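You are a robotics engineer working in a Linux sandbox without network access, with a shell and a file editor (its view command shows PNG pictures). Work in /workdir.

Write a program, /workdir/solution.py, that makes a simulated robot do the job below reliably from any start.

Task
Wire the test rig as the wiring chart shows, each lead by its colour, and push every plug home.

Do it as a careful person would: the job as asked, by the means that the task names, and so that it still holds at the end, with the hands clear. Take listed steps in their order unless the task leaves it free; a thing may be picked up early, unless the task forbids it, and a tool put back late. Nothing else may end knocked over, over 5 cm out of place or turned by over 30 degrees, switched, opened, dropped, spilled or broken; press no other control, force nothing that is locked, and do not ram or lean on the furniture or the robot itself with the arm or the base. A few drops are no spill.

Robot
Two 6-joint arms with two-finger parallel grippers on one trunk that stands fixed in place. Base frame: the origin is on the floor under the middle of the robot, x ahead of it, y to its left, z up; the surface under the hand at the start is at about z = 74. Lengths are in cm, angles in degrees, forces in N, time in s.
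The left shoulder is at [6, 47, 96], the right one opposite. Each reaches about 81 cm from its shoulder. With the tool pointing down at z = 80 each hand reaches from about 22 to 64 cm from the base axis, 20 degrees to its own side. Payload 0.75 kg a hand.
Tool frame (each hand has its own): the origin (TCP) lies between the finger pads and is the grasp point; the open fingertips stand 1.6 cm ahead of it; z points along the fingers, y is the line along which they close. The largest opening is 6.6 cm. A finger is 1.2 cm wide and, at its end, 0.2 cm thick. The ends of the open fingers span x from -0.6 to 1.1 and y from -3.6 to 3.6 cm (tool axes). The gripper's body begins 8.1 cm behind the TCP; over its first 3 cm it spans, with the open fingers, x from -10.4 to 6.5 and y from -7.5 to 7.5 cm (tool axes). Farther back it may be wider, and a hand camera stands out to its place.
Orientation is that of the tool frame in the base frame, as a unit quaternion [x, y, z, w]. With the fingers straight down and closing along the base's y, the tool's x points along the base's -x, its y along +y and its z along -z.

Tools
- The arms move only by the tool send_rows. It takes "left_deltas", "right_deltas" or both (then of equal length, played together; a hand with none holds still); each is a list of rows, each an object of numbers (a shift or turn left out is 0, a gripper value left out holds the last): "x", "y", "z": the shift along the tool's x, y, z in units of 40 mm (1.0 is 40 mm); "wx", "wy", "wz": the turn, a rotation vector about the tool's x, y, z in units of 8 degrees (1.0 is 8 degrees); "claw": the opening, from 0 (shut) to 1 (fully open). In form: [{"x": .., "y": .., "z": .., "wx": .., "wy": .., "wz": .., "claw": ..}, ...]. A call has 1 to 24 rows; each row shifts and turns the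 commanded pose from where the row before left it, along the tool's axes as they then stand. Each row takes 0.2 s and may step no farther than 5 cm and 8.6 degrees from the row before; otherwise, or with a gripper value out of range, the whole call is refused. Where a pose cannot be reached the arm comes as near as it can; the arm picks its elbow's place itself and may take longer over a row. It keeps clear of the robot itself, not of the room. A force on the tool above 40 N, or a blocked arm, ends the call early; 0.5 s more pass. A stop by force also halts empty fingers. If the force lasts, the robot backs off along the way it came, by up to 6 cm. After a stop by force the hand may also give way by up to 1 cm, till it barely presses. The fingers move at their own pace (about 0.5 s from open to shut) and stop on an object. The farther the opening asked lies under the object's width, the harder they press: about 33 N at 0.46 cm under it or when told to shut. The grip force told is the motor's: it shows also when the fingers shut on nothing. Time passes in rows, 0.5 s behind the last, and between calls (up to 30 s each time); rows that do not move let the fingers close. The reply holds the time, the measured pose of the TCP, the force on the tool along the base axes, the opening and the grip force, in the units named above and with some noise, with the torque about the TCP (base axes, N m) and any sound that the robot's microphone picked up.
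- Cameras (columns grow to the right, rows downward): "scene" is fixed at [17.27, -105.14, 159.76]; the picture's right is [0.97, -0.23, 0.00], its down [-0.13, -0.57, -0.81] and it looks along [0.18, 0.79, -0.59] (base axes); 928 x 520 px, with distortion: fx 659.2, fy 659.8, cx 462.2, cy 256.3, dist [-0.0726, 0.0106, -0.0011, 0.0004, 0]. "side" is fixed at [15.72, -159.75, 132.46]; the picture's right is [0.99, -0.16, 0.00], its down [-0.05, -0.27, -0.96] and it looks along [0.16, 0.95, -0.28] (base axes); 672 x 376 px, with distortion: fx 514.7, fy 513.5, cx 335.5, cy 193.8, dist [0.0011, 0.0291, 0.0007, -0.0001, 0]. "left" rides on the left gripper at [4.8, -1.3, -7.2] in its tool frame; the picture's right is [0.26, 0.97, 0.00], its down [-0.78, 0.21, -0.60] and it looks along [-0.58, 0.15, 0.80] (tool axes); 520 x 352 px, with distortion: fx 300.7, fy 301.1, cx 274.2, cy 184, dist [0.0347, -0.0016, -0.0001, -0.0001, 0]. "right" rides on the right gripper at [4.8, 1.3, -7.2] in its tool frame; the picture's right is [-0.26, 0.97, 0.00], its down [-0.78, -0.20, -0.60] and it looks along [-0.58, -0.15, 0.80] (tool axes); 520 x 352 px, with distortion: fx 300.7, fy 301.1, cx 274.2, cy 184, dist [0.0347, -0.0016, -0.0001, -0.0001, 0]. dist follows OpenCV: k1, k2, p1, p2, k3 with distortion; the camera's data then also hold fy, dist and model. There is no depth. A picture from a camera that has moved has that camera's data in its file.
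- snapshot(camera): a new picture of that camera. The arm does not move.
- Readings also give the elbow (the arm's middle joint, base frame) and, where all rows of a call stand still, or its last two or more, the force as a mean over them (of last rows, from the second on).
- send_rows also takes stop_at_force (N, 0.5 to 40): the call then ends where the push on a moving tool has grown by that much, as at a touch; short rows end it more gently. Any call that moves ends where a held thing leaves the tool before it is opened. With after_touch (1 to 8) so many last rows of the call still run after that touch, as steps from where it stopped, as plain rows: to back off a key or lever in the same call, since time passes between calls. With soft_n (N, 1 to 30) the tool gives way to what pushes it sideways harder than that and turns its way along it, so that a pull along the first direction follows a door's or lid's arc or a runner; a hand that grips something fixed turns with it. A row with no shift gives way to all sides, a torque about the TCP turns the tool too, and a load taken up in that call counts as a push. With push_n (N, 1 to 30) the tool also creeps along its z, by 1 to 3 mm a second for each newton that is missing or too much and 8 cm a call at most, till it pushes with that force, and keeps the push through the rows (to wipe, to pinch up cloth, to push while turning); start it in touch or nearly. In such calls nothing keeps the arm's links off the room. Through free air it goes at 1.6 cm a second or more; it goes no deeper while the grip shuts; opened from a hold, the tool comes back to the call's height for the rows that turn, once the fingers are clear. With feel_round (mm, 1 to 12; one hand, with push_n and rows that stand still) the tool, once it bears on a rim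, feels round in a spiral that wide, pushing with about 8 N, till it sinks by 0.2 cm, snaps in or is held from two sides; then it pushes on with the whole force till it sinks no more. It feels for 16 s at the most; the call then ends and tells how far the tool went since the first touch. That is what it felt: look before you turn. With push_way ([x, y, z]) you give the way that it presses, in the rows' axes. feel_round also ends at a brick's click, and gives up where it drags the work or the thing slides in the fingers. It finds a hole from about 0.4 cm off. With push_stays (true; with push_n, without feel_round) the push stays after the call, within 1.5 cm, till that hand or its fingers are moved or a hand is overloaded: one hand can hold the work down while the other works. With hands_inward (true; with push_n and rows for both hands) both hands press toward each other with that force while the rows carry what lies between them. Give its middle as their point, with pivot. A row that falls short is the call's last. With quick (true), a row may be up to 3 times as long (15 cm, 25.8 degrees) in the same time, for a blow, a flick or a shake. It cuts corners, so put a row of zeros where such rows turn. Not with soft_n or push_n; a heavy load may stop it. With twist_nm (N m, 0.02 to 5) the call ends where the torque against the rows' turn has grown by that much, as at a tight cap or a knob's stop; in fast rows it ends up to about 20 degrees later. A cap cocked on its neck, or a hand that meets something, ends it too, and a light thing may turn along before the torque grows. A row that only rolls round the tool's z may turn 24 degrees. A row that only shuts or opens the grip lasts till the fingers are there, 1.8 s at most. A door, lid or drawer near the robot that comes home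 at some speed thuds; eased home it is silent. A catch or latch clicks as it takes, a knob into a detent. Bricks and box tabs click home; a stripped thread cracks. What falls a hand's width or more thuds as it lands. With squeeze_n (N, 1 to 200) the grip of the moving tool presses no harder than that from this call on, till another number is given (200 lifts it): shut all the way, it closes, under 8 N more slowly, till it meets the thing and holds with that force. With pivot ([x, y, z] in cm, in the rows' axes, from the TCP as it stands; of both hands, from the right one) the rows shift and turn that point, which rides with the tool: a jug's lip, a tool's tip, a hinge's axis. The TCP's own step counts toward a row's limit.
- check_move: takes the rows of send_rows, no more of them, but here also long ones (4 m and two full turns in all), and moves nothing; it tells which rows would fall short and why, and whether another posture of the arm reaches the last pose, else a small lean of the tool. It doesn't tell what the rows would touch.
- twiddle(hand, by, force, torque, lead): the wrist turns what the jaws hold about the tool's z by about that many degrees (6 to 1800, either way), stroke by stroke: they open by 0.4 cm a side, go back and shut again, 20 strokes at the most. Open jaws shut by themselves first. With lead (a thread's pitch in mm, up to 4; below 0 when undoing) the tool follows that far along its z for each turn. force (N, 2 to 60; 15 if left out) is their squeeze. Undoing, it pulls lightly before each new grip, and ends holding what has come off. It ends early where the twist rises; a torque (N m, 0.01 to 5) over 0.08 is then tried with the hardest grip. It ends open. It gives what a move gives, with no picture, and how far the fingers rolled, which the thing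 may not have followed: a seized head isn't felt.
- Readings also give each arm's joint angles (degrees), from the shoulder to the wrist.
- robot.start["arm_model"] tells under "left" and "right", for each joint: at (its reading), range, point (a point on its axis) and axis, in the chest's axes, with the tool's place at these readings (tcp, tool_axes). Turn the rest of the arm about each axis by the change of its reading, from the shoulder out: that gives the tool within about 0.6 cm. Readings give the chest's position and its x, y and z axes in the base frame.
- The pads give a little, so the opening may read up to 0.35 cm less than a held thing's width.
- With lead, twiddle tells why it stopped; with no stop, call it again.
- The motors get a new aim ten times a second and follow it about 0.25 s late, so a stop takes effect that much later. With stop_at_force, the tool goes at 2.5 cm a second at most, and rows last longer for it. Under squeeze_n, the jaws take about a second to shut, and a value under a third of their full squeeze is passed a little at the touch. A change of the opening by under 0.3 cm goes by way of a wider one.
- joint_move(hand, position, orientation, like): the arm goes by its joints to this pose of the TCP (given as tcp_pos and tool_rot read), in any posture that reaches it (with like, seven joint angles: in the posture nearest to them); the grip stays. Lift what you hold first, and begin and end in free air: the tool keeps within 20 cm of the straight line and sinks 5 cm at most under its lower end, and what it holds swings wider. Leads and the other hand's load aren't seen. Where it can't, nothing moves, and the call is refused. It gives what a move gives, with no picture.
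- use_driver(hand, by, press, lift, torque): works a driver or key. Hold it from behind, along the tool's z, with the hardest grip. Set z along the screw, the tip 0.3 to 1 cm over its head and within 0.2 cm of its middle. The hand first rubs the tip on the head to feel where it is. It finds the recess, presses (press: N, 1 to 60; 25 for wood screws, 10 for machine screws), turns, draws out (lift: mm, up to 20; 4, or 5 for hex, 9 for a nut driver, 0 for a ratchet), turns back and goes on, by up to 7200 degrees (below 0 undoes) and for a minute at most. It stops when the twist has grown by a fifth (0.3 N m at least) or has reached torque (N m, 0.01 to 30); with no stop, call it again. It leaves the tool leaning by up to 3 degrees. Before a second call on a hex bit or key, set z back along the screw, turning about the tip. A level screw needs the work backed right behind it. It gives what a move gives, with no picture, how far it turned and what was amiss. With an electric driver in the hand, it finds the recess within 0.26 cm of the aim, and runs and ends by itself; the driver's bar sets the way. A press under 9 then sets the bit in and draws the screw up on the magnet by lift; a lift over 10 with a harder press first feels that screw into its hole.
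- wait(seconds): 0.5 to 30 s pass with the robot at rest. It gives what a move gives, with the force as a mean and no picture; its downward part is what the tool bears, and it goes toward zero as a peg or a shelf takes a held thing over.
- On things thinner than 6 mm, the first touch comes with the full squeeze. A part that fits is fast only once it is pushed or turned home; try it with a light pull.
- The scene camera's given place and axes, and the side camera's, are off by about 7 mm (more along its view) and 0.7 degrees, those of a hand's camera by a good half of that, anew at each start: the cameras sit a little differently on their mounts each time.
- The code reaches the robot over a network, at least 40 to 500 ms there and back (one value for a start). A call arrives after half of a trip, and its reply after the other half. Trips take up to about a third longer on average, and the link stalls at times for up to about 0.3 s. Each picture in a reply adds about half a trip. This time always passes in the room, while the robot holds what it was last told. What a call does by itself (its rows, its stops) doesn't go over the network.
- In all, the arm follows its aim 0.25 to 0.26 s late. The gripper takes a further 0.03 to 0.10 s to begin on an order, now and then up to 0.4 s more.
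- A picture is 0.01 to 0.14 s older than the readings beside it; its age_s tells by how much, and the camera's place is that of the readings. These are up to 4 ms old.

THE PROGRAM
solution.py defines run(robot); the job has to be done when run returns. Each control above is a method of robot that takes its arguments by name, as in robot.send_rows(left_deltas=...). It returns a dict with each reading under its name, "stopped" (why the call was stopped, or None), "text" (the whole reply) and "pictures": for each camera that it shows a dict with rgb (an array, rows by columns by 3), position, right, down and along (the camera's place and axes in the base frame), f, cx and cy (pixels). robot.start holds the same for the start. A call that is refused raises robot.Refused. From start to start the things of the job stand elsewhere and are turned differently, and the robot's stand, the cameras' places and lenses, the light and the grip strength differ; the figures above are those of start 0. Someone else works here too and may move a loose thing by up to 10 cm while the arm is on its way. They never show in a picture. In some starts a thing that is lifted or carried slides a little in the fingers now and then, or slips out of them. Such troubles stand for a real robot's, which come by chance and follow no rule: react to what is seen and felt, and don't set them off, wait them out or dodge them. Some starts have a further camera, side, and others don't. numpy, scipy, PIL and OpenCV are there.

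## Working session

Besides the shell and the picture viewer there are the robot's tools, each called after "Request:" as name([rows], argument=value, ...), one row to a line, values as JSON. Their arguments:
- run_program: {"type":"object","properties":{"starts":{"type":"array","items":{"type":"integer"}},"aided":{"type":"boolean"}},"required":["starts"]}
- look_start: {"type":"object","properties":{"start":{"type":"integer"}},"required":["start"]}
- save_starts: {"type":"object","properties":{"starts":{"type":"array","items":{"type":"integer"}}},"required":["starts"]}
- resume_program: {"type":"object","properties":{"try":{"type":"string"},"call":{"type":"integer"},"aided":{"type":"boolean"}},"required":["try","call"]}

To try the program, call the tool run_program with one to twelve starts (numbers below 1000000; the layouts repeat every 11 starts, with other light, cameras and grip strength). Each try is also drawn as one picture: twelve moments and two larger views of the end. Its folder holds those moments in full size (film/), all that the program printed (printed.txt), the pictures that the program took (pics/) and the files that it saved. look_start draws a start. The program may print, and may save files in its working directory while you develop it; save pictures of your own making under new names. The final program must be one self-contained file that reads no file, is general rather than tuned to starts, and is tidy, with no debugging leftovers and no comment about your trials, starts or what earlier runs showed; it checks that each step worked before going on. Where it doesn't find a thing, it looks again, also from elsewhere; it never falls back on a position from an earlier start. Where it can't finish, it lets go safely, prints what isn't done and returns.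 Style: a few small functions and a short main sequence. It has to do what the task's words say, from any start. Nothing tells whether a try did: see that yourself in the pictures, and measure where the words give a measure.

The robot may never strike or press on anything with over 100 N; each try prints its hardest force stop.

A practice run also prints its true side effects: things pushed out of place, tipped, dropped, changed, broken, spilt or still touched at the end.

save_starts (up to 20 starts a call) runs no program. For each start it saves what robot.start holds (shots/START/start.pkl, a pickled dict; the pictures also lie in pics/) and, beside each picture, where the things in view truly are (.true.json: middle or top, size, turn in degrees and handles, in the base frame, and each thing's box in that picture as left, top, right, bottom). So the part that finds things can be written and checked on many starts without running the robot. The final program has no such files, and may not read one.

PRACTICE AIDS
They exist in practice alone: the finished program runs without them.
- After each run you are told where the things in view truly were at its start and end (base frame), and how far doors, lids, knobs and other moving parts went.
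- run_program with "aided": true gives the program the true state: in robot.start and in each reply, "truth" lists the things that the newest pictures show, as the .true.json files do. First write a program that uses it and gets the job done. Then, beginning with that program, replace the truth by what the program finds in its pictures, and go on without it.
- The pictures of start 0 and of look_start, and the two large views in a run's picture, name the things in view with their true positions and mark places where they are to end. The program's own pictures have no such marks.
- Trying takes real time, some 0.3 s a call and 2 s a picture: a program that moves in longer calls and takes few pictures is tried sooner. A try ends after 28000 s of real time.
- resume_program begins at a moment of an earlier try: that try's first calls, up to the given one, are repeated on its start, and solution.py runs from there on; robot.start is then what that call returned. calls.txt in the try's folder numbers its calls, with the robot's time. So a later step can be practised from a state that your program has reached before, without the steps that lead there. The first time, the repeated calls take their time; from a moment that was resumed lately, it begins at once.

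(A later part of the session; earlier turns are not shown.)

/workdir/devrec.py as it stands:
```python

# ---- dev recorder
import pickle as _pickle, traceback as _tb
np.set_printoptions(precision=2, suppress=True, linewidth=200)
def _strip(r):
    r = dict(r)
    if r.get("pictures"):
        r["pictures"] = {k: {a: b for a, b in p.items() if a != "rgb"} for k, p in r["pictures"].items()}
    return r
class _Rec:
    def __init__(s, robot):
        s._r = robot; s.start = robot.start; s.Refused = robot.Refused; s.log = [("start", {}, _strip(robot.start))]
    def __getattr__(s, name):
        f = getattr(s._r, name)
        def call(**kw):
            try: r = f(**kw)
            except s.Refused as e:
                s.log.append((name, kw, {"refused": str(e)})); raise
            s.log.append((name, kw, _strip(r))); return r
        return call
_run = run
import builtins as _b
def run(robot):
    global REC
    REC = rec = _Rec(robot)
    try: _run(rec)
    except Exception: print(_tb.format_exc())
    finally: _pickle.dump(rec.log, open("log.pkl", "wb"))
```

View /workdir/v/a.png

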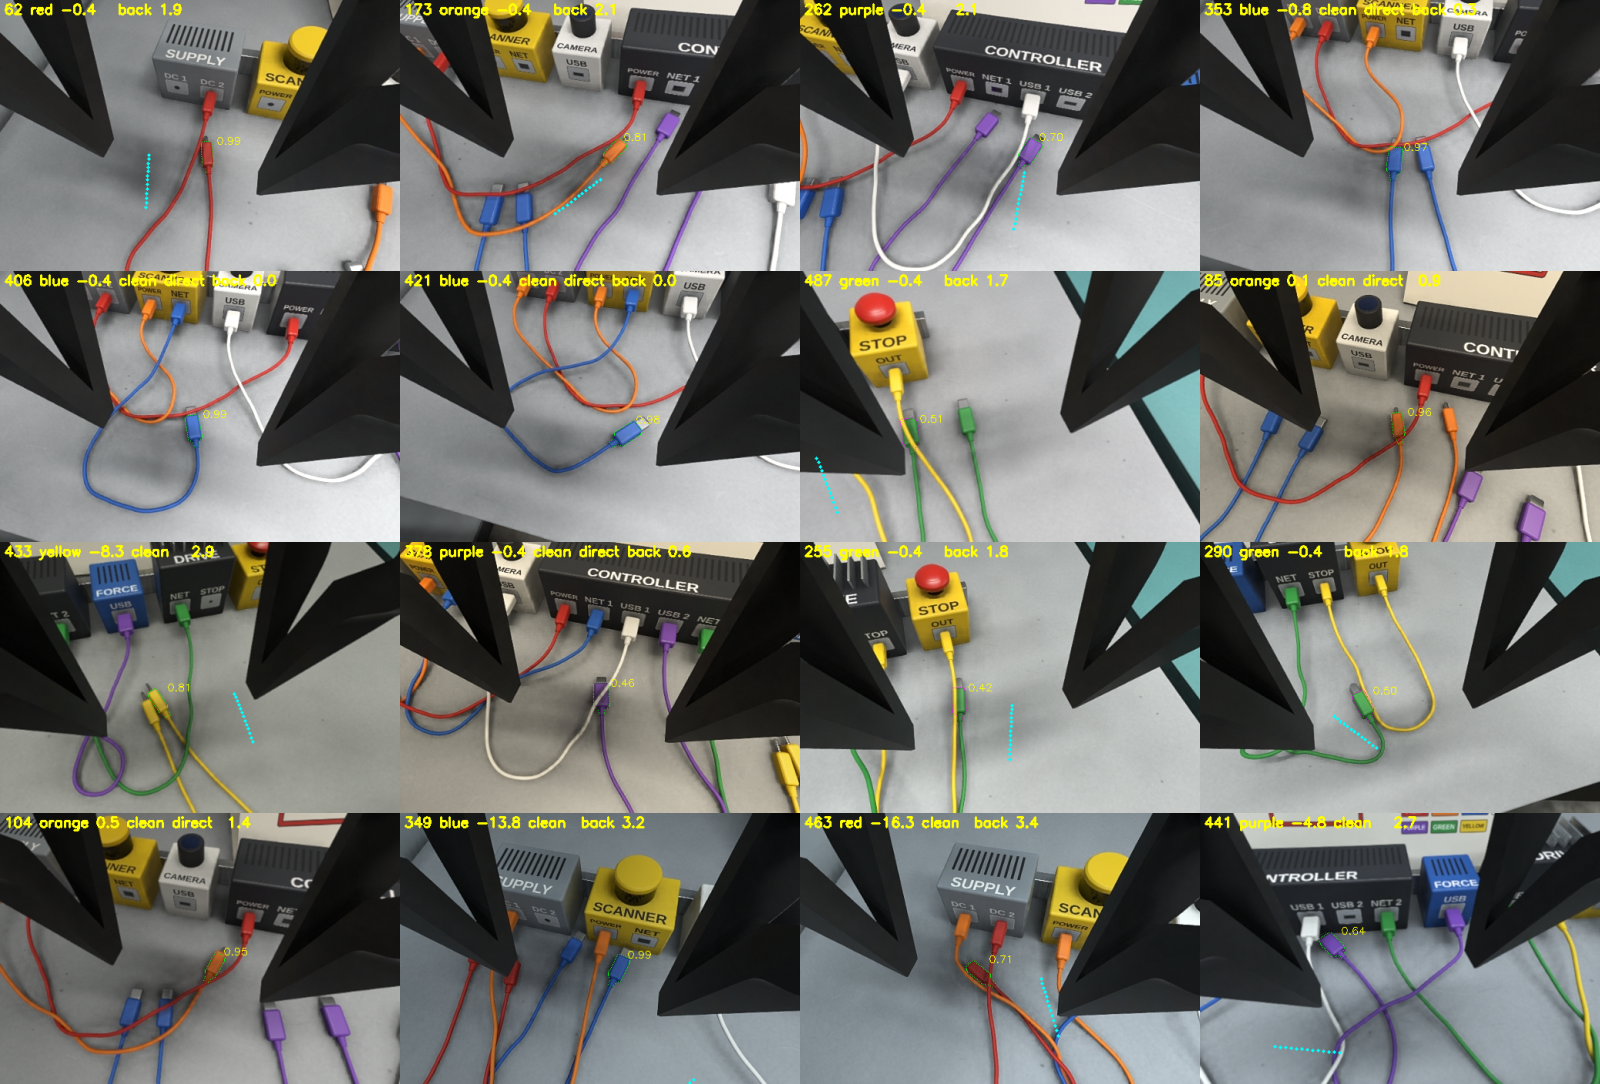

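```bash
cd /workdir && ls && wc -l src/*.py && cat mk.sh
```

```text
__pycache__
ba.pkl
ba.py
base.py
build.py
cal1.pkl
cal1.py
cal2.py
cal3.py
cal4.pkl
cal4.py
cams7.pkl
devnote.py
devrec.py
dv.py
e1.py
e2.py
e3.py
fing.py
fing2.py
fr.py
jl.py
ll.py
mc.py
mk.sh
mm.py
mont.py
pics
pl1.py
plugs.pkl
replay.py
rigfit.py
rl.py
runs
sc.py
shots
solution.py
src
src_015
src_018
start0
t1.py
t2.py
t3.py
t3b.py
t4.py
t5.py
t6.py
t_ch.py
t_chart.py
t_cmd.py
t_crop.py
t_dims.py
t_k2.py
t_kp.py
t_plug.py
t_q.py
t_reg.py
t_side.py
top.py
v
vl.py
x1.py
x2.py
x20.py
x3.py
x4.py
x5.py
x6.py
x7.py
x8.py
xc.py
  124 src/a_head.py
  317 src/b2_plugs.py
  191 src/b_view.py
  242 src/c_arm.py
  759 src/d_job.py
 1633 total
#!/bin/bash
cd /workdir; python build.py src/d_job.py devnote.py devrec.py && python -m py_compile solution.py && python -m pyflakes solution.py 2>/dev/null | head
```

```bash
cd /workdir && cat src/a_head.py src/b_view.py
```

```text
"""Wires the test rig as its wiring chart shows.

Each hand calibrates itself against the rig's sockets, so all work is planned in the rig's
frame: the origin is on the table under the controller's middle socket, x points into the
sockets, y to the left and z up. Lengths are in cm. Poses are 4x4 matrices. A plug's frame
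sits in the middle of its body, with x towards its nose.
"""
from collections import Counter, namedtuple
from copy import copy
from itertools import combinations, permutations

import cv2
import numpy as np
from scipy.spatial.transform import Rotation

TABLE_Z = 74.0

# The make of the rig: each device's middle, width, height, face colour and kinds of socket.
GREY, YELLOW, WHITE = (115, 118, 120), (205, 165, 20), (205, 203, 198)
BLACK, BLUE, STEEL = (42, 43, 47), (28, 75, 150), (150, 152, 156)
DEVICES = [
    ("SUPPLY", 37.96, 9.47, 7.47, GREY, ("dc", "dc")),
    ("SCANNER", 26.45, 9.18, 6.25, YELLOW, ("dc", "net")),
    ("CAMERA", 16.70, 5.86, 6.25, WHITE, ("usb",)),
    ("CONTROLLER", 0.0, 23.0, 8.12, BLACK, ("dc", "net", "usb", "usb", "net")),
    ("FORCE", -16.70, 5.85, 6.25, BLUE, ("usb",)),
    ("DRIVE", -26.41, 9.08, 9.27, BLACK, ("net", "jack")),
    ("STOP", -36.32, 6.30, 6.25, YELLOW, ("jack",)),
]
SOCKET_PITCH, SOCKET_Z, PLATE, FOOT_Z = 4.4, 3.15, (2.85, 2.46), 0.11
Socket = namedtuple("Socket", "name kind face y")
SOCKETS = [Socket(f"{name} socket {i + 1}", kind, face, middle + SOCKET_PITCH * ((len(kinds) - 1) / 2 - i))
           for name, middle, _, _, face, kinds in DEVICES for i, kind in enumerate(kinds)]

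# The make of the plugs: the body's width and height, the nose's length, the hole's width and height.
Make = namedtuple("Make", "width height nose hole")
MAKES = {
    "dc": Make(1.3, 1.3, 1.0, (0.63, 0.63)),
    "jack": Make(1.2, 1.2, 1.4, (0.42, 0.42)),
    "usb": Make(1.8, 1.2, 1.0, (1.34, 0.57)),
    "net": Make(1.6, 1.4, 1.4, (1.31, 0.91)),
    "usb on edge": Make(1.2, 1.8, 1.0, (0.57, 1.34)),
}
BODY, RELIEF, ROUNDING, CABLE_WIDTH, CABLE_LENGTH = 2.8, 1.0, 0.22, 0.4, 38.0
HUES = {"red": 0, "orange": 25, "yellow": 51, "green": 130, "blue": 215, "purple": 268}
COLOURS = [*HUES, "white"]
LOOKALIKES = {"yellow": YELLOW, "white": WHITE, "blue": BLUE}


# ---------------------------------------------------------------- geometry

def pose(rotation=np.eye(3), position=(0, 0, 0)):
    matrix = np.eye(4)
    matrix[:3, :3], matrix[:3, 3] = rotation, position
    return matrix


def shift(x=0.0, y=0.0, z=0.0):
    return pose(position=(x, y, z))


def turn(axis, degrees):
    return pose(Rotation.from_euler(axis, degrees, degrees=True).as_matrix())


def nudge(step):
    """The pose for a rotation vector followed by a shift."""
    return pose(cv2.Rodrigues(np.array(step[:3], float))[0], step[3:])


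def step_between(start, end):
    """The rotation vector and shift that lead from one pose to another, in the first one's axes."""
    change = np.linalg.solve(start, end)
    return np.r_[Rotation.from_matrix(change[:3, :3]).as_rotvec(), change[:3, 3]]


def carry(frame, points):
    return np.asarray(points, float) @ frame[:3, :3].T + frame[:3, 3]


def unit(vectors):
    return vectors / (np.linalg.norm(vectors, axis=-1, keepdims=True) + 1e-9)


def heading(frame):
    return np.degrees(np.arctan2(frame[1, 0], frame[0, 0]))


def dip(frame):
    return -np.degrees(np.arcsin(frame[2, 0]))


def distance(first, second):
    return np.linalg.norm(first[:3, 3] - second[:3, 3])


def grid(*axes):
    """All combinations of the values given for each axis, one to a row."""
    return np.stack(np.meshgrid(*axes, indexing="ij"), -1).reshape(-1, len(axes))


def spread(degrees, centimetres):
    """The covariance of a pose step from its standard deviations."""
    return np.diag(np.r_[np.radians(np.broadcast_to(degrees, 3)), np.broadcast_to(centimetres, 3)] ** 2)


def derivative(function, at, delta=1e-4):
    base = function(at)
    return np.stack([(function(at + delta * axis) - base) / delta for axis in np.eye(len(at))], -1)


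def tool_pose(position, yaw=0.0, tilt=0.0):
    """Fingers down, leaning forward by tilt, with the hand's camera behind them."""
    return shift(*position) @ turn("z", yaw) @ turn("y", 180 - tilt)


def straight_line(start, end, pace):
    """Tool poses at most so far apart; the hand never turns by way of facing the robot."""
    down = turn("y", 180)
    first, last = (np.r_[Rotation.from_matrix((each @ down)[:3, :3]).as_euler("ZYX"), each[:3, 3]] for each in (start, end))
    count = int(max(np.linalg.norm((last - first)[3:]) / pace, np.degrees(np.linalg.norm((last - first)[:3])) / 7)) + 1
    return [pose(Rotation.from_euler("ZYX", point[:3]).as_matrix(), point[3:]) @ down
            for point in np.linspace(first, last, count + 1)[1:]]


# ---------------------------------------------------------------- pictures

# Edge points with their tangents, outward directions, expected change of colour and weights.
Outline = namedtuple("Outline", "points tangents outward change weights")
Fit = namedtuple("Fit", "pose step information agreeing share")


class View:
    """A hand camera's picture, with the readings that belong to it."""

    def __init__(self, picture, joints, opening):
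        self.picture, self.joints, self.opening = picture, joints, opening
        axes = np.array([picture["right"], picture["down"], picture["along"]]).T
        self.reported = pose(Rotation.from_matrix(axes).as_matrix(), picture["position"])
        self.rgb = cv2.GaussianBlur(picture["rgb"].astype(np.float32), (0, 0), 0.7)
        self.clear = np.ones(self.rgb.shape[:2], np.float32)
        self.pose = None

    def pixels(self, frame, points):
        """Projects points of a frame that is given in the camera's axes."""
        points = carry(frame, points)
        flat = points[..., :2] / np.maximum(points[..., 2:], 0.5)
        radius = np.minimum((flat ** 2).sum(-1, keepdims=True), 3)
        lens = self.picture
        k1, k2 = lens.get("dist", (0, 0))[:2]
        focal = (lens["f"], lens.get("fy", lens["f"]))
        return flat * (1 + k1 * radius + k2 * radius ** 2) * focal + (lens["cx"], lens["cy"])

    def project(self, points):
        """Projects points of the rig's frame."""
        return self.pixels(np.linalg.inv(self.pose), points)

    def sees(self, pixels):
        return sample(self.clear, pixels, cv2.BORDER_CONSTANT) > 0.99

    def without(self, frame, solids, margin=4):
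        """The same view with convex solids hidden; their frame is given in the camera's axes."""
        view = copy(self)
        view.clear = self.clear.copy()
        for corners in solids:
            if carry(frame, corners)[:, 2].min() > 0.5:
                hull = cv2.convexHull(np.clip(self.pixels(frame, corners), -4000, 4000).round().astype(np.int32))
                cv2.fillConvexPoly(view.clear, hull, 0)
                cv2.polylines(view.clear, [hull], True, 0, 2 * margin)
        return view


def sample(image, pixels, border=cv2.BORDER_REPLICATE):
    """Interpolates an image at any array of pixel positions."""
    flat = np.asarray(pixels, np.float32).reshape(-1, 2)
    padded = np.concatenate([flat, np.zeros((256 - len(flat) % 256, 2), np.float32)])
    values = cv2.remap(image, padded.reshape(-1, 256, 2), None, cv2.INTER_LINEAR, borderMode=border)
    return values.reshape(-1, *image.shape[2:])[:len(flat)].reshape(pixels.shape[:-1] + image.shape[2:])


def edge_normals(view, frame, outline):
    pixels = view.pixels(frame, outline.points)
    along = view.pixels(frame, outline.points + 0.01 * outline.tangents) - pixels
    out = view.pixels(frame, outline.points + 0.01 * outline.outward) - pixels
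    normals = unit(np.c_[along[:, 1], -along[:, 0]])
    return pixels, normals * np.sign((normals * out).sum(1, keepdims=True))


def find_edges(image, pixels, normals, change, reach):
    """Looks along each normal for the expected change; gives where it is and how strong."""
    offsets = np.arange(-reach - 1, reach + 1.01, 0.5)
    profiles = sample(image, pixels[:, None] + offsets[:, None] * normals[:, None])
    slopes = np.atleast_3d(profiles[:, 2:] - profiles[:, :-2])
    response = np.einsum("ntc,nc->nt", slopes, change)
    before, here, after = response[:, :-2], response[:, 1:-1], response[:, 2:]
    peaks = here * ((here >= before) & (here > after))
    best = (peaks * np.exp(-0.5 * (offsets[2:-2] / reach) ** 2)).argmax(1)
    pick = np.arange(len(best)), best
    bend = np.minimum(before - 2 * here + after, -1e-6)
    offset = offsets[2:-2][best] + np.clip(0.25 * (before - after)[pick] / bend[pick], -0.25, 0.25)
    return pixels + offset[:, None] * normals, peaks[pick]


def fit_outline(view, image, guess, outline_at, covariance, reaches):
    """Moves a model, guessed in the camera's axes, until its outline lies on the image's edges."""
    prior, step, information = np.linalg.inv(covariance), np.zeros(6), np.zeros((6, 6))
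    for reach in reaches:
        frame = guess @ nudge(step)
        outline = outline_at(frame)
        pixels, normals = edge_normals(view, frame, outline)
        seen = view.sees(pixels)
        found, strength = find_edges(image, pixels, normals, outline.change, reach)
        usable = seen & (strength > 4)

        def misfit(trial):
            return ((view.pixels(guess @ nudge(trial), outline.points) - found) * normals).sum(1)

        slope = derivative(misfit, step)
        for tolerance in (reach, reach / 2, reach / 3, reach / 3):
            residual = misfit(step)
            weight = usable * outline.weights / (1 + (residual / tolerance) ** 2) ** 2
            information = slope.T @ (slope * weight[:, None])
            step = step - np.linalg.solve(information + prior, slope.T @ (weight * residual) + prior @ step)
    agreeing = int((usable & (abs(residual) < 1.2)).sum())
    return Fit(guess @ nudge(step), step, information, agreeing, agreeing / max(seen.sum(), 1))


# ---------------------------------------------------------------- the fingers

TIP_Z, TIP_FRONT, TIP_BACK = 1.65, -0.153, 0.8


def finger_corners(opening, side, up):
    """A finger's front inner and back outer edge, so far up from its tip."""
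    return (np.array([TIP_FRONT - 0.352 * up, side * (opening / 2 + 0.094 * up), TIP_Z - up]),
            np.array([TIP_BACK + 0.204 * up, side * (opening / 2 + 0.276 + 0.422 * up), TIP_Z - up]))


def finger_outline(opening):
    rows = []
    for side in (1, -1):
        front, back = finger_corners(opening, side, 0)
        to_front, to_back = np.array(finger_corners(opening, side, 1)) - (front, back)
        rows += [(front + (x, 0, 0), (1, 0, 0), (0, -side, 0)) for x in np.linspace(0.15, 0.8, 6)]
        rows += [(front + up * to_front, to_front, (-1, 0, 0)) for up in np.linspace(0.3, 3.5, 10)]
        rows += [(back + up * to_back, to_back, (0, 0, 1)) for up in np.linspace(0.2, 2.2, 10)]
    return Outline(*np.array(rows, float).transpose(1, 0, 2), np.ones((len(rows), 1)), np.full(len(rows), 4.0))


def finger_solids(opening, sides=(1, -1)):
    """The corners of each finger's blade and knuckle."""
    solids = []
    for side in sides:
        edges = [finger_corners(opening, side, up) for up in (0, 1.5, 3, 4.5, 6)]
        solids.append([(a[0], b[1], a[2]) for pair in edges for a in pair for b in pair])
        solids.append([(x, side * (opening / 2 + y), z) for x, z in ((2.1, -3.8), (2.7, -4.7), (0, -6)) for y in (0.55, 3.1)])
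    return solids


# ---------------------------------------------------------------- the rig

def rig_outline():
    rows = []

    def add(y, z, dy, dz, change, weight):
        rows.append((0, y, z, 0, -dz, dy, 0, dy, dz, *unit(np.array(change, float)), weight))

    def rectangle(y, size, change, counts):
        for sign in (1, -1):
            for t in np.linspace(-0.35, 0.35, counts[0]):
                add(y + t * size[0], SOCKET_Z + sign * size[1] / 2, 0, sign, change, 2)
            for t in np.linspace(-0.35, 0.35, counts[1]):
                add(y + sign * size[0] / 2, SOCKET_Z + t * size[1], sign, 0, change, 2)

    for name, middle, width, _, colour, _ in DEVICES:
        for y in np.arange(-width / 2 + 0.7, width / 2 - 0.5, 0.8):
            add(middle + y, FOOT_Z, 0, -1, np.subtract(STEEL, colour), 0.1)
        for socket in SOCKETS:
            if socket.name.startswith(name):
                hole = MAKES[socket.kind].hole
                rectangle(socket.y, PLATE, np.subtract(colour, STEEL), (6, 6))
                if hole[0] != hole[1]:
                    rectangle(socket.y, hole, (1, 1, 1), (4, 2))
                    continue
                for angle in np.arange(8) * np.pi / 4:
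                    dy, dz = np.cos(angle), np.sin(angle)
                    add(socket.y + dy * hole[0] / 2, SOCKET_Z + dz * hole[0] / 2, dy, dz, (1, 1, 1), 2)
    table = np.array(rows)
    return Outline(table[:, :3], table[:, 3:6], table[:, 6:9], table[:, 9:12], table[:, 12])


RIG = rig_outline()


def rig_guesses(view, guess, covariance, count):
    """Poses of the rig, within the covariance, whose outlines match the picture best."""
    smooth = cv2.GaussianBlur(view.rgb, (0, 0), 1.5)
    slopes = np.concatenate([cv2.Sobel(smooth, cv2.CV_32F, *way) / 8 for way in ((1, 0), (0, 1))], 2)
    slopes *= view.clear[..., None] / (np.linalg.norm(slopes, axis=2, keepdims=True) + 4)
    span, size = 20, np.array(view.clear.shape[::-1])
    slopes = np.pad(slopes[::2, ::2], ((2 * span + 1,) * 2, (2 * span + 1,) * 2, (0, 0)))
    trials = np.random.default_rng(0).multivariate_normal(np.zeros(6), covariance, count)
    scored = []
    for trial in trials:
        frame = guess @ nudge(trial)
        pixels, normals = edge_normals(view, frame, RIG)
        near = ((pixels > -2 * span) & (pixels < size + 2 * span - 2)).all(1)
        wanted = np.c_[RIG.change * normals[:, :1], RIG.change * normals[:, 1:]].astype(np.float32)
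        score = np.zeros((2 * span + 1,) * 2, np.float32)
        for (x, y), want in zip((pixels[near] / 2).round().astype(int) + span + 1, wanted[near]):
            score += slopes[y:y + 2 * span + 1, x:x + 2 * span + 1] @ want
        down, right = (np.array(np.unravel_index(score.argmax(), score.shape)) - span) * 2 / view.picture["f"]
        scored.append((score.max(), nudge((-down, right, 0, 0, 0, 0)) @ frame))
    return [frame for _, frame in sorted(scored, key=lambda item: -item[0])[:6]]
```

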